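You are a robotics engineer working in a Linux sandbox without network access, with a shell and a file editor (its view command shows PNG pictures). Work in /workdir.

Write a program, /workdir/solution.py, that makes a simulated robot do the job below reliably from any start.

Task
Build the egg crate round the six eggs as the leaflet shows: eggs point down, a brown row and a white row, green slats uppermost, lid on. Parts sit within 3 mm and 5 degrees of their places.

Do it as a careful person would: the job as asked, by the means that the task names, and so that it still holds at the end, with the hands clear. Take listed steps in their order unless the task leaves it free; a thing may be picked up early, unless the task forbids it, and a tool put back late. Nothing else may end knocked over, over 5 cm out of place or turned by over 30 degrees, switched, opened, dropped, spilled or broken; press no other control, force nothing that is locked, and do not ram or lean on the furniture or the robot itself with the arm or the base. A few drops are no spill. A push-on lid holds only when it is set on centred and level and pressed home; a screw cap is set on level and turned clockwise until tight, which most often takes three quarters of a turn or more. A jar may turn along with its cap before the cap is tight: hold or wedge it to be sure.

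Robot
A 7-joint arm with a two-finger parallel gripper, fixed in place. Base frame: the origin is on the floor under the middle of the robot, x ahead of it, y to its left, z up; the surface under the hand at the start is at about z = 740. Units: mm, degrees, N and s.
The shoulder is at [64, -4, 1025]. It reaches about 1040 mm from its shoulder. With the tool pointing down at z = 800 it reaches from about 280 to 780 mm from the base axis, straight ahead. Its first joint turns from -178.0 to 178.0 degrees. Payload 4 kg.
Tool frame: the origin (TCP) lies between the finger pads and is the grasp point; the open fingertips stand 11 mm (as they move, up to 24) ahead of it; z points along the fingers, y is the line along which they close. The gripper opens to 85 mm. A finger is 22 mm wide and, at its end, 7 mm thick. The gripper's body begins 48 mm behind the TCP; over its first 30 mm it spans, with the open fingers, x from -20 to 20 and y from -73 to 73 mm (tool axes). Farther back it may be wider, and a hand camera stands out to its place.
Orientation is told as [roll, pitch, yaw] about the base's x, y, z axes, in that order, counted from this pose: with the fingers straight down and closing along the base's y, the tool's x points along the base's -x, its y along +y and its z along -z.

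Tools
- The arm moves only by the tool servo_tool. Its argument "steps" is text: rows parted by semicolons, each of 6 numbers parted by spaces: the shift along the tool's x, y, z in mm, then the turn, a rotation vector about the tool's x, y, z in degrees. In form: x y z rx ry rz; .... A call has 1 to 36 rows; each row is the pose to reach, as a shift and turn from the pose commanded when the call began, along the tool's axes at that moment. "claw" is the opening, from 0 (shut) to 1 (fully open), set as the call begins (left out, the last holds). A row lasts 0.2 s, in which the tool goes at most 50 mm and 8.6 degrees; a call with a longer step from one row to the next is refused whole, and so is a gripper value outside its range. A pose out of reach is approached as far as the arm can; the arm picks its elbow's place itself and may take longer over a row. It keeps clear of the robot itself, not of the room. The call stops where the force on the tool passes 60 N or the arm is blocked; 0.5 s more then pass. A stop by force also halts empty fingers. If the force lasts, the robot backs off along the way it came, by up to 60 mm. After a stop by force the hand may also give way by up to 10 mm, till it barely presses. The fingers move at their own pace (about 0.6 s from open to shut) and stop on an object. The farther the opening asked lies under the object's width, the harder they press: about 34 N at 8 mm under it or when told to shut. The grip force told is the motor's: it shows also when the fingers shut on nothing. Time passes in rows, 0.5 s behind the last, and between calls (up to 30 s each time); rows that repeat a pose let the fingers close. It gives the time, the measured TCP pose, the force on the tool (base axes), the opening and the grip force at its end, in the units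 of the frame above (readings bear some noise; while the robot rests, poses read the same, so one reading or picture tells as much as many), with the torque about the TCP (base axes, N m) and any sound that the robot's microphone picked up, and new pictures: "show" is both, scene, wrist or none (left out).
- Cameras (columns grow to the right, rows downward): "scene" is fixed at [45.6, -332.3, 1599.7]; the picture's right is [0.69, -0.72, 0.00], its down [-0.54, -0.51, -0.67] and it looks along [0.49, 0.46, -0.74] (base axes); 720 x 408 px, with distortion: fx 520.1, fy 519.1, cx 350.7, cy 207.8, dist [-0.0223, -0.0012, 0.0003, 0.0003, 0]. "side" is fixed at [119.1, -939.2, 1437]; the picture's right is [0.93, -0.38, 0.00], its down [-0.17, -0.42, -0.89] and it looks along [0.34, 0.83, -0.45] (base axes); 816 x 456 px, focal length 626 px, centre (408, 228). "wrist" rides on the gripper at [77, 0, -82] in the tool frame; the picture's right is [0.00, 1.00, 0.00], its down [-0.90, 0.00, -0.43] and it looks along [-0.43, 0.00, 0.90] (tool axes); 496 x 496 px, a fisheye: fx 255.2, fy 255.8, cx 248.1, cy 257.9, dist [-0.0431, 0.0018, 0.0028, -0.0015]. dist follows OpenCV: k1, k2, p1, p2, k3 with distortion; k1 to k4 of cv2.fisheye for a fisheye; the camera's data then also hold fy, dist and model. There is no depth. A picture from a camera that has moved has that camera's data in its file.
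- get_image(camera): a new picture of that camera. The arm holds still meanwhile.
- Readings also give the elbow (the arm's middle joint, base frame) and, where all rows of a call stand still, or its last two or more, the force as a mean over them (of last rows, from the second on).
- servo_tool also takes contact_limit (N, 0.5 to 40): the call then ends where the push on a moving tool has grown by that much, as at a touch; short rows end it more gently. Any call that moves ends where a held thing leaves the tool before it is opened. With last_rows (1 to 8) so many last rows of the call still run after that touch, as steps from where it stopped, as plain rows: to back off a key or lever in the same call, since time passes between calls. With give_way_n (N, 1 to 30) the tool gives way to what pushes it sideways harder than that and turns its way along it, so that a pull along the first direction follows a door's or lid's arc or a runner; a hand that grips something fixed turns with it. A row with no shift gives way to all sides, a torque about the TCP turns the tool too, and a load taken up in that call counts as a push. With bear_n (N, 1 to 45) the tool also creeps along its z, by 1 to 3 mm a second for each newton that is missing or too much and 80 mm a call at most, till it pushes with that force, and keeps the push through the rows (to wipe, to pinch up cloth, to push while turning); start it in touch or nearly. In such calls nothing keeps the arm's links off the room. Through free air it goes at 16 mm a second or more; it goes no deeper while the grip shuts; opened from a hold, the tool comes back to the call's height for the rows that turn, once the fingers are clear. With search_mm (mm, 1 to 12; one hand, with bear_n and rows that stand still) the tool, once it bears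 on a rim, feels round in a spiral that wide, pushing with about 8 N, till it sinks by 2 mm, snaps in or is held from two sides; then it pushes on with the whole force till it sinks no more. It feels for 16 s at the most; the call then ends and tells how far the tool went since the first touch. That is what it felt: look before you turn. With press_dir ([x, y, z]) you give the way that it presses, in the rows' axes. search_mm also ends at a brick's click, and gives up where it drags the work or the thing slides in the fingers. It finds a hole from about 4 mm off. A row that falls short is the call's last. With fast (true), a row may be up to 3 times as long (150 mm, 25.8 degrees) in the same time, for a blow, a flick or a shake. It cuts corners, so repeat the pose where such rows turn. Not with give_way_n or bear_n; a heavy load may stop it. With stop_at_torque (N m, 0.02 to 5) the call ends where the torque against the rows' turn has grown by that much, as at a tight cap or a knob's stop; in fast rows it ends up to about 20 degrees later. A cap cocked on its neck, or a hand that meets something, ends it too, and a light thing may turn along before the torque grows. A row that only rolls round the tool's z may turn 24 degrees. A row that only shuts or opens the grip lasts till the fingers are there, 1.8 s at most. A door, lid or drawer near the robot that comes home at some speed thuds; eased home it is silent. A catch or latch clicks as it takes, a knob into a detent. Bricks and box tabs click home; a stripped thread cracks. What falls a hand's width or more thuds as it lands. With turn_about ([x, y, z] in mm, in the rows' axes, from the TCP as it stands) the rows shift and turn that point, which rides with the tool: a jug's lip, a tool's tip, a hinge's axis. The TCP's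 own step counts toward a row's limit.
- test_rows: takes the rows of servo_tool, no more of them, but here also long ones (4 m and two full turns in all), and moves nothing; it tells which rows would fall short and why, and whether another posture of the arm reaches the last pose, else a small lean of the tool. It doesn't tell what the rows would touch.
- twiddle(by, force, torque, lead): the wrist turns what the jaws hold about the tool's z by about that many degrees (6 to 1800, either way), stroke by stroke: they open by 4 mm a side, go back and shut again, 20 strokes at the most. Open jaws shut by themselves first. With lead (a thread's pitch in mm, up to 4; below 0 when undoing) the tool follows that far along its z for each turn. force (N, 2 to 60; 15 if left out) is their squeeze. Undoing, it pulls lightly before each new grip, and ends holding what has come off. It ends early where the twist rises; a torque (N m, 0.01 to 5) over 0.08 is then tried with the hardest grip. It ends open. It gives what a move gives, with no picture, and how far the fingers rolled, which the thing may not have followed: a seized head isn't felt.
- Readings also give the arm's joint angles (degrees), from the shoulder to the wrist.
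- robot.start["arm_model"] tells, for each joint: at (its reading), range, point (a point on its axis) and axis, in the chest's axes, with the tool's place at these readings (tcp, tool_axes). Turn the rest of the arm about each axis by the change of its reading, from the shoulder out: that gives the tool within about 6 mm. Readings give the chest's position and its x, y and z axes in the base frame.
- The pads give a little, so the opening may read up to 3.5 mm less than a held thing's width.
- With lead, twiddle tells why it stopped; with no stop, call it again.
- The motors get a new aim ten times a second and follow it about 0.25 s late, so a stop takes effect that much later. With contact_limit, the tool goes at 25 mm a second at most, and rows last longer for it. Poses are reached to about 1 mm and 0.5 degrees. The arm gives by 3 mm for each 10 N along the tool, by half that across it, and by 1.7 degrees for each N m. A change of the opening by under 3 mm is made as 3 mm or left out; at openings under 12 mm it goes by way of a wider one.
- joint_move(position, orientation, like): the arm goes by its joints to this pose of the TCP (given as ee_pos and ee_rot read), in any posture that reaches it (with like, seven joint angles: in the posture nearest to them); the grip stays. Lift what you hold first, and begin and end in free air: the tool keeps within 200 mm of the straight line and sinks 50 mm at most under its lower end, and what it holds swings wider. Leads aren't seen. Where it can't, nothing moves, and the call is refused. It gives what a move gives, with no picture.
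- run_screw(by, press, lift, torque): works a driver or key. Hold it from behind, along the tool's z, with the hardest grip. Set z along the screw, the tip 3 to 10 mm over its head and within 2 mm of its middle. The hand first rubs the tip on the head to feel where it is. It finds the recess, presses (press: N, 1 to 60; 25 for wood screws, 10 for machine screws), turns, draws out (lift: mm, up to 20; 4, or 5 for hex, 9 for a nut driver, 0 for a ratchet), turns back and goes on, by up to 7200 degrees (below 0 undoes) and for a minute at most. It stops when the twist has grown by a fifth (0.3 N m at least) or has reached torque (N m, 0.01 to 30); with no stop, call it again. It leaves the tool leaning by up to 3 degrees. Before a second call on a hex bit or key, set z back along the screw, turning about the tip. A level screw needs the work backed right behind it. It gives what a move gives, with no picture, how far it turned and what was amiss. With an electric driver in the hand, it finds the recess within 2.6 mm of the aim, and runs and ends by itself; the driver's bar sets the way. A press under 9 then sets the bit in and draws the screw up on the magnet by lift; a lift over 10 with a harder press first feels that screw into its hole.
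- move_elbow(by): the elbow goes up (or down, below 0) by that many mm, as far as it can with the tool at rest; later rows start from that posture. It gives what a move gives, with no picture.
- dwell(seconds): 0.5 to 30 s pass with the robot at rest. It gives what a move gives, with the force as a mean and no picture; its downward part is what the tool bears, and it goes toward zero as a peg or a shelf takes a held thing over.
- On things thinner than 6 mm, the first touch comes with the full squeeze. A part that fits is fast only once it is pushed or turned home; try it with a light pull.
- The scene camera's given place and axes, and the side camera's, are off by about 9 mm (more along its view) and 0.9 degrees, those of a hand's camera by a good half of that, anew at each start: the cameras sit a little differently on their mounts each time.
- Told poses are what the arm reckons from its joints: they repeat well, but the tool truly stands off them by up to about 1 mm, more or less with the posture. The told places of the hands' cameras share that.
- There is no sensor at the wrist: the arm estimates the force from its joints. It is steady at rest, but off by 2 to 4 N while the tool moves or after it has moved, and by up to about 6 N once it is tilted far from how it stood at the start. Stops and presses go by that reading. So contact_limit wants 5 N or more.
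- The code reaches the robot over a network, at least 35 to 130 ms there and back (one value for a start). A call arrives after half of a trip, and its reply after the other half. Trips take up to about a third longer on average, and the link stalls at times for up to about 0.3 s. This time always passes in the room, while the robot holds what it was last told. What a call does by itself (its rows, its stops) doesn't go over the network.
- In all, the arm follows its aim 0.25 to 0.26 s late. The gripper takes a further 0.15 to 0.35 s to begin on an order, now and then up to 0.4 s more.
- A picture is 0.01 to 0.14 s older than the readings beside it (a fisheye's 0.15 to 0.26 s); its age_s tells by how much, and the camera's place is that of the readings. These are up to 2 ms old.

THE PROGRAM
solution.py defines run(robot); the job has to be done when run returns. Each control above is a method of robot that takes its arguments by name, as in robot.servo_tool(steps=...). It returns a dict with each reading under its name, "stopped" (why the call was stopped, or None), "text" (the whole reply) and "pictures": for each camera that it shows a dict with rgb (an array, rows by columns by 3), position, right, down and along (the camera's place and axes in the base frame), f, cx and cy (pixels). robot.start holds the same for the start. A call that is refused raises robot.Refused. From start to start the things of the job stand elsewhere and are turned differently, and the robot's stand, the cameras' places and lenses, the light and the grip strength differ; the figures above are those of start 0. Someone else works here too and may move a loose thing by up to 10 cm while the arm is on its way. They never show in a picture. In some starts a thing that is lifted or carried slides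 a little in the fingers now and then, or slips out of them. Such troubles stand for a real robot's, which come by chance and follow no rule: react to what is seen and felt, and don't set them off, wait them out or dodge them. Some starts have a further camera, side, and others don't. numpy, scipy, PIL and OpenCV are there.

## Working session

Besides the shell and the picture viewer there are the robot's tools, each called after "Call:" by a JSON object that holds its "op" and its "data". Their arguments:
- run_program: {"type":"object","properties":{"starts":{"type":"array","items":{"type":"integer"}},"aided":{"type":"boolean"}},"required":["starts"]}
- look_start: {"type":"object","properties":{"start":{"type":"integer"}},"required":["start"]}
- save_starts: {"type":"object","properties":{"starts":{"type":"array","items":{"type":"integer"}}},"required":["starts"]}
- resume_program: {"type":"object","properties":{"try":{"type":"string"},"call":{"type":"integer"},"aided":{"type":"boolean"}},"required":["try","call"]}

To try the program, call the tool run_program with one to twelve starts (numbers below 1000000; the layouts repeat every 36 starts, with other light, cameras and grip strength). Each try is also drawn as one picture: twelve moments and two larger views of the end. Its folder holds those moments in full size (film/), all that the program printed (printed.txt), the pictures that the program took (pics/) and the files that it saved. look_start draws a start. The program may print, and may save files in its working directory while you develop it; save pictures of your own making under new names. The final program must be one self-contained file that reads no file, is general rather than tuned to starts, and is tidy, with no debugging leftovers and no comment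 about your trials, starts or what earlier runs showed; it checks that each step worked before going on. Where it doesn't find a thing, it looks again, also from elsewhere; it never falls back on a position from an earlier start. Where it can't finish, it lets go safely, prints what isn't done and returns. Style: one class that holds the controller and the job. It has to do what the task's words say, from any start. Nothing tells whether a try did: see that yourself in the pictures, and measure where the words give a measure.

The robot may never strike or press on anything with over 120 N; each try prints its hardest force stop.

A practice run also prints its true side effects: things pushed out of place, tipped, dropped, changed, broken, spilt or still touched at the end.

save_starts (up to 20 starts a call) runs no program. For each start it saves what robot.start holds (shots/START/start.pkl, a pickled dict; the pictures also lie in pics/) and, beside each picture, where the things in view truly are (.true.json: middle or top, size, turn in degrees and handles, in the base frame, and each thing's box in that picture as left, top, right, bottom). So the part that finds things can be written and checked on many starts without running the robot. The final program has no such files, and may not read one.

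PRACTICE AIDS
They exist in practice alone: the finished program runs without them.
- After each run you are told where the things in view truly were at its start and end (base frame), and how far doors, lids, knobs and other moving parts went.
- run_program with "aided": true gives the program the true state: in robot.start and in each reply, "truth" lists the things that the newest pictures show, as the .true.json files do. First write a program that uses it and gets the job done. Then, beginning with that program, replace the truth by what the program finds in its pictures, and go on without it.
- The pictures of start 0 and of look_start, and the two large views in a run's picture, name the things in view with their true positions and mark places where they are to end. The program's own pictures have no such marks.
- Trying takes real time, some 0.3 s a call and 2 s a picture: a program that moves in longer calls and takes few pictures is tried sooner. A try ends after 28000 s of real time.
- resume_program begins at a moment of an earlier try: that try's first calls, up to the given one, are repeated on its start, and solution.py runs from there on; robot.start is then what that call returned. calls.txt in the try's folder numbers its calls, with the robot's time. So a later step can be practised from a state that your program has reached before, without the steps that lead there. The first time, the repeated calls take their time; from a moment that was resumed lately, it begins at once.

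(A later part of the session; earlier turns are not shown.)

```bash
cd /workdir; cat src/a_core.py; cat src/b_models.py
```

```text
"""Builds the egg crate: dividers, eggs, plain slats, green slats, lid.

Everything is found with the hand camera, by fitting the edges of box models
to its pictures. Lengths are in mm, angles in degrees, poses are 4 x 4 matrices.
"""
from functools import lru_cache
from itertools import product
from types import SimpleNamespace as Record

import cv2
import numpy as np
from scipy.optimize import least_squares
from scipy.spatial.transform import Rotation

# ---------------------------------------------------------------- poses


def shift(x=0.0, y=0.0, z=0.0):
    pose = np.eye(4)
    pose[:3, 3] = x, y, z
    return pose


def turn(x=0.0, y=0.0, z=0.0):
    """The pose of a rotation vector."""
    pose = np.eye(4)
    pose[:3, :3] = cv2.Rodrigues(np.radians([float(x), float(y), float(z)]))[0]
    return pose


def step_pose(six):
    return shift(*six[:3]) @ turn(*six[3:])


def step_between(a, b):
    """The shift and rotation vector, in a's axes, that lead from a to b."""
    d = inv(a) @ b
    return np.r_[d[:3, 3], Rotation.from_matrix(d[:3, :3]).as_rotvec(degrees=True)]


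def inv(pose):
    out = np.eye(4)
    out[:3, :3] = pose[:3, :3].T
    out[:3, 3] = -pose[:3, :3].T @ pose[:3, 3]
    return out


def carry(pose, points):
    return np.asarray(points, float) @ pose[:3, :3].T + pose[:3, 3]


def heading(pose):
    return np.degrees(np.arctan2(pose[1, 0], pose[0, 0]))


def wrap(angle, period=360.0):
    return (angle + period / 2) % period - period / 2


def norm(vectors):
    return np.linalg.norm(vectors, axis=-1)


# ---------------------------------------------------------------- models

# How the top of a box looks against what lies beside it; BLANK has no edges.
BLANK, ANY, LIGHT, DARK, GREEN, SHELL = range(6)


def mirrored(rows, axes=(0, 1)):
    """Boxes (x0, x1, y0, y1, z0, z1, tone) together with their mirror images."""
    rows = [list(row) for row in rows]
    for axis in axes:
        i = 2 * axis
        rows += [r[:i] + [-r[i + 1], -r[i]] + r[i + 2:] for r in rows if r[i] != -r[i + 1]]
    return rows


def make_model(rows, rings=(), spacing=4.0):
    """Points on the outer edges of a set of boxes and on rings (x, y, z, radius, tone).

    Each point has its tangent, the level direction away from the face that it
    bounds (out) and that face's tone. A ring bounds a hole, or with a negative
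    radius a disc.
    """
    rows = np.array(rows, float).reshape(-1, 7)
    low, high = rows[:, 0:6:2], rows[:, 1:6:2]
    axes = np.eye(3)
    found = []
    for lo, hi, tone in zip(low, high, rows[:, 6]):
        for a, s, t in product(range(3), (-1, 1), (-1, 1)):
            b, c = ((1, 2), (0, 2), (0, 1))[a]
            length = hi[a] - lo[a]
            if tone == BLANK or length < 3:
                continue
            n = max(2, round(length / spacing))
            p = np.tile(lo, (n, 1))
            p[:, a] += length * (np.arange(n) + 0.5) / n
            p[:, b], p[:, c] = (lo, hi)[s > 0][b], (lo, hi)[t > 0][c]
            for i, j in ((1, 1), (1, -1), (-1, 1)):
                probe = (p + 0.2 * (i * s * axes[b] + j * t * axes[c]))[:, None]
                p = p[~((probe > low - 0.01) & (probe < high + 0.01)).all(2).any(1)]
            top = c == 2 and t > 0
            found += [np.r_[q, axes[a], s * axes[b], t * axes[c], tone if top else ANY, top] for q in p]
    for x, y, z, radius, tone in rings:
        n = max(10, round(2 * np.pi * abs(radius) / spacing))
        for angle in 2 * np.pi * np.arange(n) / n:
            r = np.array([np.cos(angle), np.sin(angle), 0])
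            found.append(np.r_[[x, y, z] + radius * r, -r[1], r[0], 0, -r, axes[2], tone, True])
    found = np.array(found).reshape(-1, 14)
    return Record(low=low, high=high, points=found[:, 0:3], tangent=found[:, 3:6], out=found[:, 6:9],
                  up=found[:, 9:12], tone=found[:, 12].astype(int), top=found[:, 13] > 0)


def some_edges(model, keep):
    return Record(**{k: v if k in ('low', 'high') else v[keep] for k, v in vars(model).items()})


def unsigned(model):
    """The model for a background that may be lighter or darker."""
    return Record(**{**vars(model), 'tone': np.full_like(model.tone, ANY)})


def joined(members):
    """One model made of several (model, pose), which are turned by right angles only."""
    moved = []
    for model, pose in members:
        corners = carry(pose, model.low), carry(pose, model.high)
        axes = {name: getattr(model, name) @ pose[:3, :3].T for name in ('tangent', 'out', 'up')}
        moved.append({**vars(model), **axes, 'points': carry(pose, model.points),
                      'low': np.minimum(*corners), 'high': np.maximum(*corners)})
    return Record(**{name: np.concatenate([m[name] for m in moved]) for name in moved[0]})


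def bulk(model):
    """The box round a model."""
    return Record(low=model.low.min(0, keepdims=True), high=model.high.max(0, keepdims=True))


def hidden(points, eye, solids):
    """Which points are hidden from the eye by the solids, given as (model, pose)."""
    out = np.zeros(len(points), bool)
    for model, pose in solids:
        back = inv(pose)
        start = carry(back, points)[:, None]
        ray = carry(back, eye) - start + 1e-9
        a, b = (model.low - start) / ray, (model.high - start) / ray
        enter, leave = np.minimum(a, b).max(2), np.maximum(a, b).min(2)
        out |= ((enter < leave) & (leave > 0) & (enter < 1)).any(1)
    return out


# ---------------------------------------------------------------- pictures


def project(view, points):
    """Pixels of points given in the fisheye camera's axes."""
    r = np.hypot(points[..., 0], points[..., 1]) + 1e-9
    t = np.arctan2(r, points[..., 2])
    k, s = view.dist, t * t
    bent = t * (1 + s * (k[0] + s * (k[1] + s * (k[2] + s * k[3]))))
    return points[..., :2] * (bent / r)[..., None] * view.focal + view.centre


def sample(image, pixels):
    return cv2.remap(image, pixels.astype(np.float32), None, cv2.INTER_LINEAR)


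def in_picture(view, pixels, margin=6):
    height, width = view.image.shape[:2]
    return norm(pixels - [width / 2, height / 2]) < min(height, width) / 2 - margin


def contrast(change, mean, tone):
    """The strength of an edge, from the colour change toward a face of this tone and the mean colour."""
    level = mean.mean(-1) + 15
    light = change.mean(-1) / level
    share = change / (mean + 15)
    green = share[..., 1] - share[..., 0]
    either = np.sqrt(light ** 2 + green ** 2)
    if tone == GREEN:
        return np.maximum(1.5 * green, 0.3 * either * (light > 0))
    if tone == SHELL:
        return np.sqrt((0.5 * light) ** 2 + (3 * green) ** 2 + (share[..., 2] - share[..., 1]) ** 2)
    return either if tone == ANY else either * ((light > 0) == (tone == LIGHT))


def edge_tracks(view, model, in_camera, solids, reach):
    """For the model's visible edge points, the edge strength along a short track across the edge."""
    points = carry(in_camera, model.points)
    pixels = project(view, points)
    along = project(view, carry(in_camera, model.points + 0.1 * model.tangent)) - pixels
    scale = norm(along)
    along /= scale[:, None] + 1e-9
    across = along[:, ::-1] * [1, -1]
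    outward = project(view, carry(in_camera, model.points + 0.1 * model.out)) - pixels
    across *= np.where((across * outward).sum(1) > 0, -1, 1)[:, None]
    lifted = carry(in_camera, model.points + 0.15 * (model.out + model.up))
    keep = in_picture(view, pixels, reach + 3) & (scale > 0.03 * view.focal[0] / norm(points))
    keep[keep] = ~hidden(lifted[keep], np.zeros(3), [(model, in_camera)] + solids)
    index = np.flatnonzero(keep)
    offsets = np.arange(-reach - 1, reach + 1.1, 0.5)
    strength = np.zeros((len(index), len(offsets) - 2))
    if len(index):
        track = pixels[index, None] + offsets[:, None] * across[index, None]
        colour = sum(sample(view.image, track + s * along[index, None]) for s in (-1, 0, 1)) / 3
        change, mean = colour[:, 2:] - colour[:, :-2], (colour[:, 2:] + colour[:, :-2]) / 2
        mean = (mean + mean.mean(1, keepdims=True)) / 2
        for tone in set(model.tone[index]):
            rows = model.tone[index] == tone
            strength[rows] = contrast(change[rows], mean[rows], tone)
    return Record(view=view, index=index, points=model.points[index], pixels=pixels[index],
                  across=across[index], offsets=offsets[1:-1], strength=strength)


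def best_edges(tracks, spread):
    """For each track the offset of the likeliest edge, and how much it is to be trusted."""
    s = tracks.strength
    mid, left, right = s[:, 1:-1], s[:, :-2], s[:, 2:]
    offsets = tracks.offsets[1:-1]
    peak = (mid >= left) & (mid > right)
    merit = peak * np.tanh(mid / 0.25) * np.exp(-0.5 * (offsets / spread) ** 2)
    rows, best = np.arange(len(s)), merit.argmax(1)
    a, b, c = left[rows, best], mid[rows, best], right[rows, best]
    offset = offsets[best] + 0.25 * (a - c) / np.minimum(a - 2 * b + c, -1e-9) * peak[rows, best]
    return offset, np.clip((b - 0.025) / 0.08, 0, 1) * peak[rows, best]


def fit(scene, looseness, spreads=(3, 2, 1.5, 1, 1)):
    """Fits numbers so that model edges lie on picture edges.

    scene(numbers) lists (view, model, pose in the camera, solids in the camera);
    looseness says how far each number may be expected to lie from zero. Returns
    the numbers, their standard errors and, for each entry of the scene, the
    share of its visible edge points that found an edge and their count.
    """
    looseness = np.array(looseness, float)
    numbers = np.zeros(len(looseness))
    for spread in spreads:
        tracks = [edge_tracks(*entry, reach=int(2 * spread + 1)) for entry in scene(numbers)]
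        edges = [best_edges(t, spread) for t in tracks]
        target, trust = (np.concatenate(column) for column in zip(*edges))

        def offsets(x):
            return np.concatenate([((project(t.view, carry(entry[2], t.points)) - t.pixels) * t.across).sum(1)
                                   for t, entry in zip(tracks, scene(x))])

        slope = np.array([offsets(numbers + 0.01 * e) / 0.01 for e in np.eye(len(numbers))]).T
        change = np.zeros(len(numbers))
        for scale in (1.0, 0.6, 0.4, 0.4):
            weight = trust / (1 + ((target - slope @ change) / (scale * spread)) ** 2) ** 2
            normal = (slope.T * weight) @ slope + np.diag(looseness ** -2)
            change = np.linalg.solve(normal, (slope.T * weight) @ target - numbers / looseness ** 2)
        numbers = numbers + change
    hits = np.split(trust * (np.abs(target - slope @ change) < 0.8), np.cumsum([len(t.index) for t in tracks])[:-1])
    return Record(numbers=numbers, errors=np.sqrt(np.diag(np.linalg.inv(normal))),
                  shares=[h.sum() / max(len(h), 1) for h in hits], counts=[len(h) for h in hits])


def search(shots, model, guess, span, yaws, cell):
    """Slides and turns a level model over the table; returns its best pose and that pose's score.

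    shots lists (view, camera pose, solids that hide the table in it). The
    pictures are laid flat at each height at which the model has top edges.
    """
    top = np.flatnonzero(model.top)
    model = some_edges(model, top[::max(1, len(top) // 300)])
    half = int(span / cell) + 1
    margin = int(norm(model.points[:, :2]).max() / cell) + 2
    line = np.arange(-half - margin, half + margin + 1) * cell
    grid = np.stack(np.meshgrid(guess[0, 3] + line, guess[1, 3] + line, [0.0], indexing='ij'), -1)[:, :, 0]
    layers, maps = {}, {}

    def layer(height):
        if height not in layers:
            layers[height] = []
            points = grid + [0, 0, guess[2, 3] + height]
            for view, camera, solids in shots:
                local = carry(inv(camera), points)
                pixels = project(view, local)
                flat = cv2.GaussianBlur(sample(view.image, pixels), (0, 0), 0.6)
                coarse = points[::4, ::4]
                free = ~hidden(coarse.reshape(-1, 3), camera[:3, 3], solids).reshape(coarse.shape[:2])
                free = np.kron(free, np.ones((4, 4), bool))[:len(line), :len(line)]
                weight = (in_picture(view, pixels) & free) * (norm(local) / 300) ** -4
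                layers[height].append((flat, np.gradient(flat, axis=(0, 1)), weight.astype(np.float32)))
        return layers[height]

    def evidence(height, sector, tone):
        if (height, sector, tone) not in maps:
            angle = sector * np.pi / 8
            total, weights = 0, 1e-6
            for flat, (dx, dy), weight in layer(height):
                change = -np.float32(np.cos(angle)) * dx - np.float32(np.sin(angle)) * dy
                sideways = np.float32(np.sin(angle)) * dx - np.float32(np.cos(angle)) * dy
                strength = contrast(change, flat, tone) - 0.7 * contrast(sideways, flat, ANY)
                total = total + weight * np.tanh(np.maximum(strength, 0) / 0.12)
                weights = weights + weight
            mean = (total / weights).astype(np.float32)
            maps[height, sector, tone] = mean - cv2.blur(mean, (15, 15))
        return maps[height, sector, tone]

    best = (-np.inf, guess)
    size = 2 * half + 1
    for yaw in yaws:
        spin = turn(z=heading(guess) + yaw)
        cells = np.rint(carry(spin, model.points)[:, :2] / cell).astype(int) + margin
        out = carry(spin, model.out)
        sectors = np.rint(np.arctan2(out[:, 1], out[:, 0]) * 8 / np.pi).astype(int) % 16
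        score = np.zeros((size, size), np.float32)
        for (i, j), height, sector, tone in zip(cells, model.points[:, 2], sectors, model.tone):
            score += evidence(height, sector, tone)[i:i + size, j:j + size]
        i, j = np.unravel_index(score.argmax(), score.shape)
        if score[i, j] / len(cells) > best[0]:
            place = guess[:3, 3] + [(i - half) * cell, (j - half) * cell, 0]
            best = (score[i, j] / len(cells), shift(*place) @ spin)
    return best[1], best[0]


# ---------------------------------------------------------------- the kit
# Each thing's origin lies in the middle of its underside, x along its length.

TABLE = 740.0
GROOVE, FLOOR, DIVIDER_TOP, POST_TOP, PEG_TOP = 6.0, 18.0, 34.0, 79.7, 93.0
CELLS = [(x, y) for y in (-28, 28) for x in (-56, 0, 56)]
PEGS = [(x, y) for x in (-90.5, 90.5) for y in (-62.5, 62.5)]
NESTS = [(x, y) for x in (-76, 0, 76) for y in (-38, 38)]
RACK_FLOOR, RACK_PITCH = 8.0, 44.0
EGG_FOOT, EGG_RADIUS, EGG_WAIST, EGG_HEIGHT = 8.0, 21.5, 33.0, 56.5
SLAT_HEIGHT, HANDLE_TOP = 30.0, 26.0

FRAME = make_model(mirrored([
    (-98, 98, -70, 70, 0, GROOVE, ANY),
    (-98, 98, 56, 70, GROOVE, FLOOR, LIGHT), (84, 98, -56, 56, GROOVE, FLOOR, LIGHT),
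    (-25.7, 25.7, 2.3, 56, GROOVE, FLOOR, LIGHT), (30.3, 84, 2.3, 56, GROOVE, FLOOR, LIGHT),
    (83, 98, 55, 70, FLOOR, POST_TOP, ANY), (78, 83, 63.5, 70, FLOOR, POST_TOP, ANY),
    (91.5, 98, 50, 55, FLOOR, POST_TOP, ANY), (78, 84.5, 50, 55, FLOOR, POST_TOP, ANY),
    (78, 83, 55, 56.5, FLOOR, POST_TOP, ANY), (87.5, 93.5, 59.5, 65.5, POST_TOP, PEG_TOP, BLANK),
]), [(x, y, FLOOR, 15, LIGHT) for x, y in CELLS])

LID = make_model([(-102, 102, -74, 74, 0, 8, ANY), (-45, 45, -8, 8, 8, HANDLE_TOP, GREEN)],
                 [(x, y, 8, 3.2, LIGHT) for x, y in PEGS])

TRAY = make_model([(-104, 104, -66, 66, 0, 12, ANY)])

EGG = make_model([(-22, 22, -12, 12, 14, 48, BLANK), (-12, 12, -22, 22, 14, 48, BLANK),
                  (-18, 18, -18, 18, 10, 50, BLANK), (-11, 11, -11, 11, 0, 57, BLANK)],
                 [(0, 0, EGG_WAIST, -EGG_RADIUS, SHELL)])

LONG_DIVIDER = make_model(mirrored([(-83, 83, -2, 2, 0, 14, LIGHT), (-25.5, 25.5, -2, 2, 14, 28, LIGHT),
                                    (30.5, 83, -2, 2, 14, 28, LIGHT)]), spacing=2)

CROSS_DIVIDER = make_model(mirrored([(-55, 55, -2, 2, 14, 28, LIGHT), (2.5, 55, -2, 2, 0, 14, LIGHT)]), spacing=2)


def slat_model(length, tone):
    ear = length / 2 - 15
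    return make_model(mirrored([(-ear, ear, -3, 3, 4, 26, tone), (ear, length / 2, -3, 3, 0, SLAT_HEIGHT, tone)]),
                      spacing=2)


def rack_model(length, slots):
    """A rack; its origin lies under the first slot, and the others follow along y."""
    half, end = length / 2, RACK_PITCH * (slots - 1) + 14
    return make_model(mirrored([(-half, half, -14, end, 0, RACK_FLOOR, DARK), (half, half + 2, -14, end, 0, 21, BLANK),
                                (half + 2, half + 8.3, -14, end, 0, 20.4, DARK)], (0,)))


def egg_outline(eye):
    """The outline of an upright egg, seen from an eye given in the egg's axes."""
    a = np.radians(np.linspace(-80, 80, 65))
    r = EGG_RADIUS * np.cos(a)
    z = EGG_WAIST + np.sin(a) * np.where(a > 0, EGG_HEIGHT - EGG_WAIST, EGG_WAIST)
    around = np.radians(np.arange(0, 360, 6))[:, None]
    radial = np.stack([np.cos(around), np.sin(around), 0 * around], -1)
    points = r[:, None] * radial + z[:, None] * [0, 0, 1]
    normals = np.gradient(z)[:, None] * radial - np.gradient(r)[:, None] * [0, 0, 1]
    normals /= norm(normals)[..., None]
    grazing = np.abs((normals * (eye - points)).sum(-1)).argmin(1)
    points, normals = (v[np.arange(len(around)), grazing] for v in (points, normals))
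    tangent = np.cross(normals, eye - points)
    none = np.zeros((0, 3))
    return Record(low=none, high=none, points=points, tangent=tangent / norm(tangent)[:, None], out=normals,
                  up=0 * normals, tone=np.full(len(points), SHELL), top=np.ones(len(points), bool))


# ---------------------------------------------------------------- the robot

DOWN = np.diag([-1.0, 1.0, -1.0, 1.0])
SHOULDER = np.array([60.0, 0.0, 1025.0])
WRIST_TO_TCP = 309.0
FULL_OPENING = 85.0
REACH = 724.0  # from the shoulder to the wrist, with the elbow still a little bent
TRAVEL_HEIGHT = 150.0


def tip_length(opening):
    """How far the fingertips stand ahead of the TCP."""
    return np.sqrt(57.15 ** 2 - (opening / 2 - 5.2) ** 2) - 33.15


@lru_cache(None)
def hand_model(opening):
    """The fingers, the gripper's body and the camera, in the tool's axes."""
    w, tip = opening / 2, tip_length(opening)
    return make_model(mirrored([
        (-11.5, 11.5, w, w + 8, tip - 40, tip + 0.5, ANY), (-14.5, 14.5, w, w + 15, tip - 50, tip - 9, ANY),
        (-20, 20, 0, w + 30, -50, tip - 42, ANY), (-20, 20, 0, 64 + w / 4, -80, -36, ANY),
        (-40, 40, -45, 45, -160, -80, ANY), (40, 100, -25, 25, -160, -100, ANY)], (1,)), spacing=8)


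def stretch(tool):
    """The distance from the shoulder to the wrist, with the tool at this pose."""
    return norm(carry(tool, [0, 0, -WRIST_TO_TCP]) - SHOULDER)


def within_reach(tool):
    """The pose, drawn toward the robot as far as is needed to reach it."""
    return shift(*turn(z=bearing(tool))[:3, 0] * min(REACH - stretch(tool), 0)) @ tool


def tool_yaw(tool):
    return np.degrees(np.arctan2(-tool[0, 1], tool[1, 1]))


def bearing(tool):
    x, y, _ = carry(tool, [0, 0, -WRIST_TO_TCP]) - SHOULDER
    return np.degrees(np.arctan2(y, x))


def grip_pose(along, height, lean, opening):
    """The tool in a thing's axes, with its fingertips at this place; it leans toward the thing's +x."""
    return shift(along, 0, height) @ DOWN @ turn(y=lean) @ shift(z=-tip_length(opening))
```

```bash
cd /workdir; cat src/c_job.py; cat src/z_dev.py; cat build.sh; cat x2.py
```

```text
# How far each of x, y, z, roll, pitch and yaw may be expected to be off in a fit.
STANDING, IN_HAND = (4, 4, 0.5, 0.1, 0.1, 2), (1, 0.5, 0.3, 0.2, 0.2, 0.3)
WIDE, NARROW = (6, 4, 3, 2, 1.5, 1, 1), (3, 2, 1.5, 1, 1)


class EggCrate:
    """The controller and the job. A step that has not worked raises RuntimeError."""

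    def __init__(self, robot):
        self.robot = robot
        self.reply = robot.start
        self.aim = self.tool()
        self.told_mount = inv(self.aim) @ self.told_camera(robot.start['pictures']['wrist'])
        self.mount = self.told_mount
        self.table = TABLE
        self.views = []
        self.things = []
        self.held = None
        self.frame = self.add('frame', FRAME, signed=True, yaw=-90, swing=90)
        self.lid = self.add('lid', LID, yaw=0, swing=90)
        self.tray = self.add('egg tray', TRAY, signed=True, yaw=0, swing=90)
        self.eggs = [self.add('egg', EGG, self.tray, shift(x, y, EGG_FOOT)) for x, y in NESTS]
        self.long_rack, self.long_parts = self.add_rack('long', 165, 'long divider', [LONG_DIVIDER])
        self.short_rack, self.short_parts = self.add_rack('short', 109, 'cross divider', [CROSS_DIVIDER] * 2)

    # ------------------------------------------------------------ what is where

    def add(self, name, model, parent=None, pose=None, signed=False, **facts):
        """A thing; its pose counts from the hand if it is held, else from its parent or from the world."""
        self.things.append(Record(name=name, model=model, parent=parent, pose=pose, signed=signed, **facts))
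        return self.things[-1]

    def add_rack(self, size, length, divider, dividers):
        kinds = [(f'{size} {colour} slat', slat_model(length, tone), 6, 26)
                 for colour, tone in (('plain', LIGHT), ('green', GREEN)) for _ in range(2)]
        kinds += [(divider, model, 4, 28) for model in dividers]
        rack = self.add(f'{size} rack', rack_model(length, len(kinds)), signed=True, yaw=-90, swing=60)
        return rack, [self.add(name, model, rack, shift(0, RACK_PITCH * slot, RACK_FLOOR), thickness=thickness,
                               top=top, half=model.high[:, 0].max())
                      for slot, (name, model, thickness, top) in enumerate(kinds)]

    def where(self, thing, tool=None):
        """A thing's pose in the world, or None if it has not been found."""
        if thing is self.held:
            return (self.tool() if tool is None else tool) @ thing.pose
        if thing.parent is None or thing.parent.pose is None:
            return None if thing.parent else thing.pose
        return self.where(thing.parent) @ thing.pose

    def put(self, thing, pose, tool=None):
        """Notes where a thing is in the world."""
        thing.pose = thing.pose @ inv(self.where(thing, tool)) @ pose

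    def members(self, thing):
        """The thing and, for a rack or the tray, all that still stands in it."""
        return [thing] + [t for t in self.things if t.parent is thing and thing is not self.frame]

    def shape(self, thing):
        return joined([(t.model, np.eye(4) if t is thing else t.pose) for t in self.members(thing)])

    def solids(self, view, thing):
        """All that may hide a thing in a view."""
        own = [id(t) for t in self.members(thing)]
        others = [(t.model, self.where(t, view.tool)) for t in self.things if id(t) not in own]
        return [(view.hand, view.tool)] + [solid for solid in others if solid[1] is not None]

    def level(self, pose, height=0.0):
        """The pose, set level at this height over the table."""
        return shift(pose[0, 3], pose[1, 3], self.table + height) @ turn(z=heading(pose))

    # ------------------------------------------------------------ moving

    def tool(self):
        """The measured pose of the tool."""
        pose = shift(*self.reply['ee_pos'])
        pose[:3, :3] = Rotation.from_euler('xyz', self.reply['ee_rot'], degrees=True).as_matrix()
        return pose @ DOWN

    def send(self, poses, **options):
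        """Runs through the poses, one row each. Returns whether it stopped at a touch."""
        while poses:
            rows = []
            for pose in poses[:36]:
                rows.append(np.round(step_between(self.aim, pose), 1))
                if norm(rows[-1][3:]) > 150:
                    break
            poses = poses[len(rows):]
            steps = '; '.join(' '.join(f'{value:.1f}' for value in row) for row in rows)
            self.reply = self.robot.servo_tool(steps=steps, **options)
            self.aim = self.aim @ step_pose(rows[-1])
            dbg_call(self)
            if self.reply['stopped']:
                self.aim = self.tool()
                if 'as much as was asked' in self.reply['stopped']:
                    return True
                raise RuntimeError(f'the arm {self.reply["stopped"]}')
        return False

    def move(self, *goals, pace=45.0, **options):
        """Goes through the goals in free air, along straight lines, easing in and out."""
        poses, roll = [self.aim], self.reply['joint angles'][6]
        for goal in goals:
            start = poses[-1]
            swing = wrap(tool_yaw(goal) - tool_yaw(start))
            roll += swing - (bearing(goal) - bearing(start))
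            swing, roll = swing + wrap(roll) - roll, wrap(roll)
            facing = shift(*-start[:3, 3]) @ start
            tilt = step_between(turn(z=swing) @ facing, goal)[3:]
            way = goal[:3, 3] - start[:3, 3]
            count = int(np.ceil(np.pi / 2 * max(norm(way) / pace, np.hypot(swing, norm(tilt)) / 7.5, 0.1)))
            poses += [shift(*start[:3, 3] + s * way) @ turn(z=s * swing) @ facing @ turn(*s * tilt)
                      for s in (1 - np.cos(np.pi * np.arange(1, count + 1) / count)) / 2]
        self.send(poses[1:] + poses[-1:], **options)
        miss = step_between(self.aim, self.tool())
        dbg('move', self.aim[:3, 3], round(tool_yaw(self.aim)), 'err', miss, 'st %.0f' % stretch(self.aim), 't', self.reply['time_s'])
        self.aim = self.aim @ step_pose(miss * (0.15 if norm(miss) < 1.6 else 1))
        if norm(miss) > 4:
            raise RuntimeError('the arm fell short')

    def travel(self, goal, **options):
        """Goes up, across above everything, and down to the goal."""
        if norm(step_between(self.aim, goal)) < 20:
            return self.move(goal, **options)
        lifted = [within_reach(shift(z=self.table + TRAVEL_HEIGHT - pose[2, 3]) @ pose)
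                  for pose in (self.aim, goal) if pose[2, 3] < self.table + TRAVEL_HEIGHT - 3]
        self.move(*lifted, goal, **options)

    def creep(self, goal, row=2.5, **options):
        """Goes straight to the goal in short rows. Returns whether it stopped at a touch."""
        step = step_between(self.aim, goal)
        count = int(np.ceil(max(norm(step[:3]) / row, norm(step[3:]) / 3, 1)))
        return self.send([self.aim @ step_pose(step * i / count) for i in range(1, count + 1)] + [goal], **options)

    def grip(self, opening):
        """Sets the fingers; returns their width."""
        self.send([self.aim], claw=opening / FULL_OPENING)
        return self.reply['grip_width']

    def seize(self, thing, width, opening=0):
        """Shuts the fingers on a thing of this width."""
        found = self.grip(opening)
        dbg('gripped', found, self.reply['grasp_force'], step_between(self.aim, self.tool()))
        if not width - 3.5 < found < width + 1.5 or self.reply['grasp_force'] < 5:
            self.grip(width + 10)
            raise RuntimeError(f'the fingers missed the {thing.name}')
        thing.pose, thing.parent, self.held = inv(self.tool()) @ self.where(thing), None, thing

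    def release(self, opening, parent=None):
        thing, pose = self.held, self.where(self.held)
        thing.pose, thing.parent, self.held = inv(parent.pose) @ pose if parent else pose, parent, None
        self.grip(opening)

    # ------------------------------------------------------------ seeing

    @staticmethod
    def told_camera(picture):
        pose = shift(*picture['position'])
        axes = np.array([picture['right'], picture['down'], picture['along']], float).T
        pose[:3, :3] = Rotation.from_matrix(axes).as_matrix()
        return pose

    def look(self):
        """A picture from the hand camera, with the tool's pose."""
        reply = self.robot.get_image(camera='wrist')
        picture = reply['pictures']['wrist']
        tool = self.told_camera(picture) @ inv(self.told_mount)
        tool[:3, 3] = self.reply['ee_pos']
        view = Record(image=cv2.GaussianBlur(picture['rgb'].astype(np.float32), (0, 0), 0.6), tool=tool,
                      hand=hand_model(round(self.reply['grip_width'])), dist=np.array(picture['dist']),
                      focal=np.array([picture['f'], picture['fy']]), centre=np.array([picture['cx'], picture['cy']]))
        dbg_view(self, view, reply)
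        return view

    def viewpoint(self, target, distance, yaw, lean):
        """The tool pose from which the camera looks at a point from this far."""
        tool = turn(z=yaw) @ DOWN @ turn(y=lean)
        return shift(*(target - carry(tool @ self.mount, [0, 0, distance]))) @ tool

    def watch(self, thing, distance):
        """Takes a picture of a thing from above, leaning toward the robot as far as reach demands."""
        middle = carry(self.where(thing), self.shape(thing).points).mean(0)
        yaw = bearing(shift(*middle))
        target = middle - 0.15 * distance * turn(z=yaw)[:3, 0]
        poses = [self.viewpoint(target, distance, yaw - 180, lean) for lean in range(20, 60, 5)]
        self.travel(within_reach(next((pose for pose in poses if stretch(pose) < REACH - 20), poses[-1])))
        return self.look()

    def measure(self, thing, view, looseness, guess=None, spreads=NARROW):
        """Fits a thing to a view; returns its pose and how well it fits. Nothing is noted."""
        camera = inv(view.tool @ self.mount)
        start = self.where(thing, view.tool) if guess is None else guess
        pivot = shift(*inv(thing.pose)[:3, 3]) if thing is self.held else np.eye(4)
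        solids = [(model, camera @ pose) for model, pose in self.solids(view, thing)]
        if thing.model is EGG:
            model = egg_outline(inv(camera @ start)[:3, 3])
        elif thing.signed:
            model = self.shape(thing)
            model = some_edges(model, model.tone != SHELL)
        else:
            model = unsigned(thing.model)

        def moved(numbers):
            return start @ pivot @ step_pose(numbers) @ inv(pivot)

        result = fit(lambda x: [(view, model, camera @ moved(x), solids)], looseness, spreads)
        dbg_fit(self, thing, view, model, camera @ moved(result.numbers), solids, result)
        return Record(pose=moved(result.numbers), change=result.numbers, share=result.shares[0], count=result.counts[0])

    def sweep(self, thing, views, guess, span, swing, cell):
        """Searches the table round a guess for a thing, leaving out where the others stand."""
        taken = [(bulk(self.shape(t)), t.pose) for t in self.things
                 if t.signed and t is not thing and t.pose is not None]
        shots = [(v, v.tool @ self.mount, [(v.hand, v.tool)] + taken) for v in views]
        model = self.shape(thing)
        step = np.degrees(1.5 * cell / norm(model.points[:, :2]).max())
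        count = int(swing / step)
        pose, score = search(shots, model, self.level(guess), span, step * np.arange(-count, count + 1), cell)
        dbg('sweep', thing.name, pose[:3, 3], heading(pose), score)
        return pose

    def refit(self, thing, view, looseness=STANDING, spreads=NARROW):
        """Finds a thing that stands on the table in a view. Returns how far off it was, or None."""
        found = self.measure(thing, view, looseness, spreads=spreads)
        if found.share < 0.55:
            other = self.measure(thing, view, looseness, self.sweep(thing, [view], thing.pose, 130, 35, 2.0), WIDE)
            found = max(found, other, key=lambda f: f.share * (f.count > 40))
        if found.share < 0.4 or found.count < 40:
            return None
        off = norm(carry(found.pose, thing.model.points) - carry(thing.pose, thing.model.points)).max()
        thing.pose = self.level(found.pose, found.pose[2, 3] - self.table)
        return off

    def overview(self, x):
        ys = sorted((560, 230, -100), key=lambda y: abs(y - self.aim[1, 3] - 300 * np.sign(self.aim[1, 3] - 230)))
        self.views = []
        for y in ys:
            self.travel(within_reach(shift(x, y, self.table + 257) @ turn(z=-180) @ DOWN @ turn(y=20)))
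            self.views.append(self.look())

    def find(self, thing, looseness=STANDING):
        """Searches the whole table for a thing and makes sure of it from close by."""
        for x in (None, 560, 400):
            if x:
                self.overview(x)
            thing.pose = self.sweep(thing, self.views, shift(620, 280) @ turn(z=thing.yaw), 560, thing.swing, 4.0)
            if self.refit(thing, self.watch(thing, 270), looseness, WIDE) is not None:
                return
        thing.pose = None
        raise RuntimeError(f'the {thing.name} is not to be seen')

    def hover(self, thing, pose, **options):
        """Goes to pose(), which depends on where a thing is, and follows the thing if it has been moved.

        Returns the picture from there.
        """
        for _ in range(5):
            self.travel(pose(), **options)
            view = self.look()
            off = self.refit(thing, view)
            if off is not None and off < 5:
                return view
            if off is None and self.refit(thing, self.watch(thing, 300)) is None:
                self.find(thing)
        raise RuntimeError(f'the {thing.name} cannot be made out')

    def calibrate(self):
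        """Finds where the camera really sits on the hand, from the frame as seen from several sides."""
        stands = [(-180, 25), (-180, 0), (-100, 30), (-90, 0), (-15, 0), (-15, -20)]
        corners = np.array([(x, y, z) for x, y in PEGS for z in (FLOOR, 50)])
        for _ in range(3):
            sights = []
            for yaw, lean in stands:
                self.travel(within_reach(self.viewpoint(carry(self.frame.pose, [0, 0, FLOOR]), 230, yaw, lean)))
                view = self.look()
                guess = self.sweep(self.frame, [view], self.frame.pose, 130, 35, 2.0)
                found = self.measure(self.frame, view, (8, 8, 15, 1.5, 1.5, 3), guess, WIDE)
                if found.share > 0.55:
                    self.frame.pose = self.level(found.pose)
                    sights.append((view.tool, inv(view.tool @ self.mount) @ found.pose))
            stands.reverse()
            if len(sights) < 5:
                self.find(self.frame)
                continue

            def misses(x):
                frame = self.frame.pose @ shift(*x[6:9]) @ turn(z=x[9])
                return np.ravel([carry(tool @ self.mount @ step_pose(x[:6]) @ seen, corners) - carry(frame, corners)
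                                 for tool, seen in sights])

            result = least_squares(misses, np.zeros(10))
            dbg('calib', result.x, 'rms', np.sqrt((result.fun.reshape(len(sights), -1) ** 2).mean(1)))
            if result.fun.std() < 0.45:
                self.mount = self.mount @ step_pose(result.x[:6])
                self.frame.pose = self.frame.pose @ shift(*result.x[6:9]) @ turn(z=result.x[9])
                self.table = self.frame.pose[2, 3]
                return
        raise RuntimeError('the pictures of the frame do not agree')

    def survey(self):
        self.grip(0)
        self.overview(476)
        self.find(self.frame, (8, 8, 15, 1.5, 1.5, 3))
        self.calibrate()
        self.find(self.short_rack)
        self.find(self.long_rack)

    # ------------------------------------------------------------ setting things in

    def tool_at(self, place, height):
        """The tool pose that holds the held thing this high over its place in the frame."""
        return self.frame.pose @ shift(z=height) @ place @ inv(self.held.pose)

    def height_over(self, place):
        return (self.where(self.held) - self.frame.pose @ place)[2, 3]

    def wiggle(self, centre, radius):
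        """Slides the held thing round a spiral and back to its middle, so that it finds its way in."""
        angles = np.radians(36 * np.arange(1, 26))
        radii = radius * np.minimum(0.4 + angles / (3 * np.pi), 1)
        self.send([shift(r * np.cos(a), r * np.sin(a)) @ centre for r, a in zip(radii, angles)] + [centre] * 2)

    def work_in(self, place, start, end, radii):
        """Lowers the held thing in short steps, wiggling it wherever it bears on a rim."""
        height, radii = start, list(radii)
        while True:
            goal = max(height - 4, end)
            self.creep(self.tool_at(place, goal))
            height = self.height_over(place)
            dbg('work', round(goal, 1), 'at', step_between(self.frame.pose @ shift(z=goal) @ place, self.where(self.held)), 'F', self.reply['ft_force'], self.reply['torque'])
            if height - goal > 1.2:
                if not radii:
                    return False
                self.wiggle(self.tool_at(place, height - 2), radii.pop(0))
                height = self.height_over(place)
                dbg('wiggled', height)
            elif goal == end:
                return True

    # ------------------------------------------------------------ dividers and slats

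    def choose_grip(self, part, place, along):
        """The grip, and the sideways tilt for the pick, with which the arm reaches both ends of the way."""
        for roll, lean in product((0, 4, 8), (15, 20, 25)):
            grip = grip_pose(along, part.top - 11, lean, part.thickness)
            pick = self.where(part) @ shift(z=4) @ turn(x=roll) @ shift(z=-4) @ grip
            if stretch(shift(z=45) @ pick) < 726 and stretch(shift(z=90) @ self.frame.pose @ place @ grip) < 720:
                return grip, roll
        raise RuntimeError('out of reach')

    def take(self, part, grip, roll):
        tilt = shift(z=4) @ turn(x=roll) @ shift(z=-4)
        view = self.hover(part.parent, lambda: self.where(part) @ tilt @ shift(z=40) @ grip, claw=18 / FULL_OPENING)
        found = self.measure(part, view, (0.5, 0.7, 0.1, 0.1, 0.1, 0.4))
        self.put(part, found.pose @ tilt)
        seat = self.where(part)
        self.move(seat @ shift(z=15) @ grip)
        self.creep(seat @ grip, contact_limit=10)
        self.seize(part, part.thickness)
        self.centre_in_hand(part)
        self.move(seat @ shift(z=14) @ grip, shift(z=45) @ seat @ grip, pace=15)

    def centre_in_hand(self, thing):
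        """The shut fingers have drawn the thing into their middle plane."""
        thing.pose[1, 3] = 0
        lean = np.degrees(np.arctan2(thing.pose[2, 0], -thing.pose[0, 0]))
        thing.pose[:3, :3] = inv(DOWN @ turn(y=-lean))[:3, :3]

    def sight(self, place, height):
        """Holds the thing over its place and measures both in one picture."""
        view = self.hover(self.frame, lambda: self.tool_at(place, height))
        self.put(self.held, self.measure(self.held, view, IN_HAND).pose, view.tool)


import pickle as _pk, os as _os
np.set_printoptions(suppress=True, linewidth=200, precision=2)
_log = open('dbg.txt', 'w'); _n = [0, 0, 0]
def dbg(*a, level=1):
    print(*[round(float(x), 2) if isinstance(x, (float, np.floating)) else x for x in a], file=_log, flush=True)
def dbg_call(job):
    _n[2] += 1
    r = job.reply
    if r['stopped']: dbg('STOPPED', r['stopped'], r['ee_pos'], r['ft_force'], r['grip_width'], 't', r['time_s'])
    for l in r['text'].split('\n'):
        if 'sound' in l or 'hear' in l or 'microphone' in l: dbg('SOUND', l, 't', r['time_s'])
def dbg_view(job, view, reply):
    _n[0] += 1; view.n = _n[0]; view.rgb = reply['pictures']['wrist']['rgb']
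    tr = reply.get('truth')
    if tr and job.held is not None:
        m = job.held.model; c = carry(job.where(job.held, view.tool), [0, 0, m.high[:, 2].max() / 2])
        t = min(tr, key=lambda t: norm(np.array(t.get('centre', [0, 0, 0])) - c))
        dbg('  TRUTH', t['name'], 'off', (np.array(t['centre']) - c) @ job.where(job.held, view.tool)[:3, :3], 'tilt', t.get('tilt'), 'w', job.reply['grip_width'])
def dbg_fit(job, thing, view, model, pose, solids, r):
    _n[1] += 1
    dbg('  fit', _n[1], 'view', view.n, thing.name, r.numbers, 'share %.2f/%d' % (r.shares[0], r.counts[0]))
    v = Record(**{k: x for k, x in vars(view).items() if k not in ('image', 'rgb')})
    if not _os.path.exists('view%04d.png' % view.n): cv2.imwrite('view%04d.png' % view.n, view.rgb[..., ::-1])
    _pk.dump((thing.name, v, model, pose, [(Record(low=m.low, high=m.high), p) for m, p in solids], job.mount), open('fit%04d.pkl' % _n[1], 'wb'))
cd /workdir; cat src/a_core.py src/b_models.py src/c_job.py src/z_dev.py $1 > solution.py; python3 -m pyflakes solution.py 2>/dev/null; python3 -c "import ast;ast.parse(open('solution.py').read())"

def run(robot):
    j=EggCrate(robot); j.survey()
    rng=np.random.default_rng(1)
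    across=turn(z=-90)
    def trials(part,place,entry,along,cases):
        dbg('=====',part.name)
        grip,roll=j.choose_grip(part,place,along); j.take(part,grip,roll)
        v=j.look(); j.put(part,j.measure(part,v,IN_HAND).pose,v.tool)
        j.sight(place,100-place[2,3])
        for dx,dy,dw,pitch in cases+[(0,0,0,0)]*4:
            lift=part.half*np.sin(np.radians(abs(pitch)))
            j.move(j.tool_at(place,entry+6)); j.sight(place,entry+6)
            p=place@shift(dx,dy,0)@turn(z=dw)@turn(y=pitch)
            j.move(j.tool_at(p,entry+lift+1.5))
            e=step_between(j.frame.pose@place,j.where(part)); n=_n[2]
            ok=j.work_in(p,entry+lift+1.5,entry-6,(1.0,1.6,2.4))
            dbg('TRIAL',part.name,(dx,dy,dw,pitch),'x %.2f y %.2f ends %.2f %.2f'%(e[0],e[1],e[1]+part.half*np.radians(e[5]),e[1]-part.half*np.radians(e[5])),ok,'calls',_n[2]-n)
            if ok and (dx,dy,dw,pitch)==(0,0,0,0): break
            j.creep(shift(z=entry+5-j.height_over(place))@j.aim)
        t=j.creep(j.tool_at(place,-2),contact_limit=12)
        dbg('down',t,step_between(j.frame.pose@place,j.where(part)),j.reply['ft_force'])
        j.release(12,j.frame); j.move(shift(z=45)@j.aim,pace=15); part.pose=place
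        v=j.look(); j.refit(j.frame,v); j.measure(part,v,(1,0.5,0.3,0.3,0.3,0.3))
    trials(j.long_parts[4],shift(z=GROOVE),12,0,[(0,dy,dw,p) for p in (0,2) for dy,dw in ((0,0.01),(0.5,0),(-0.5,0.3),(1,-0.3),(-1.3,0.2),(0.3,0.6))]+[(1.8,0,0,0)])
    trials(j.short_parts[4],shift(-28,0,GROOVE)@across,14,24,[(dx,dy,dw,p) for p in (0,2.5) for dx,dy,dw in ((0,0,0.01),(0.8,0,0),(0,0.6,0.3),(-1,-1,-0.3),(1.6,0.5,0.2))])
    trials(j.long_parts[0],shift(0,60,FLOOR),POST_TOP-FLOOR,28,[(dx,dy,dw,0) for dx,dy,dw in ((0.7,0,0),(-1,0,0),(0,0.7,0.3),(0,-1.1,0),(-1,-1,-0.3),(1.6,0.5,0.2))])
    trials(j.short_parts[0],shift(-88,0,FLOOR)@across,POST_TOP-FLOOR,0,[(dx,dy,dw,0) for dx,dy,dw in ((1,0,0),(0,1,0.3),(-1,-1,-0.3),(1.8,0.5,0.2))])
```

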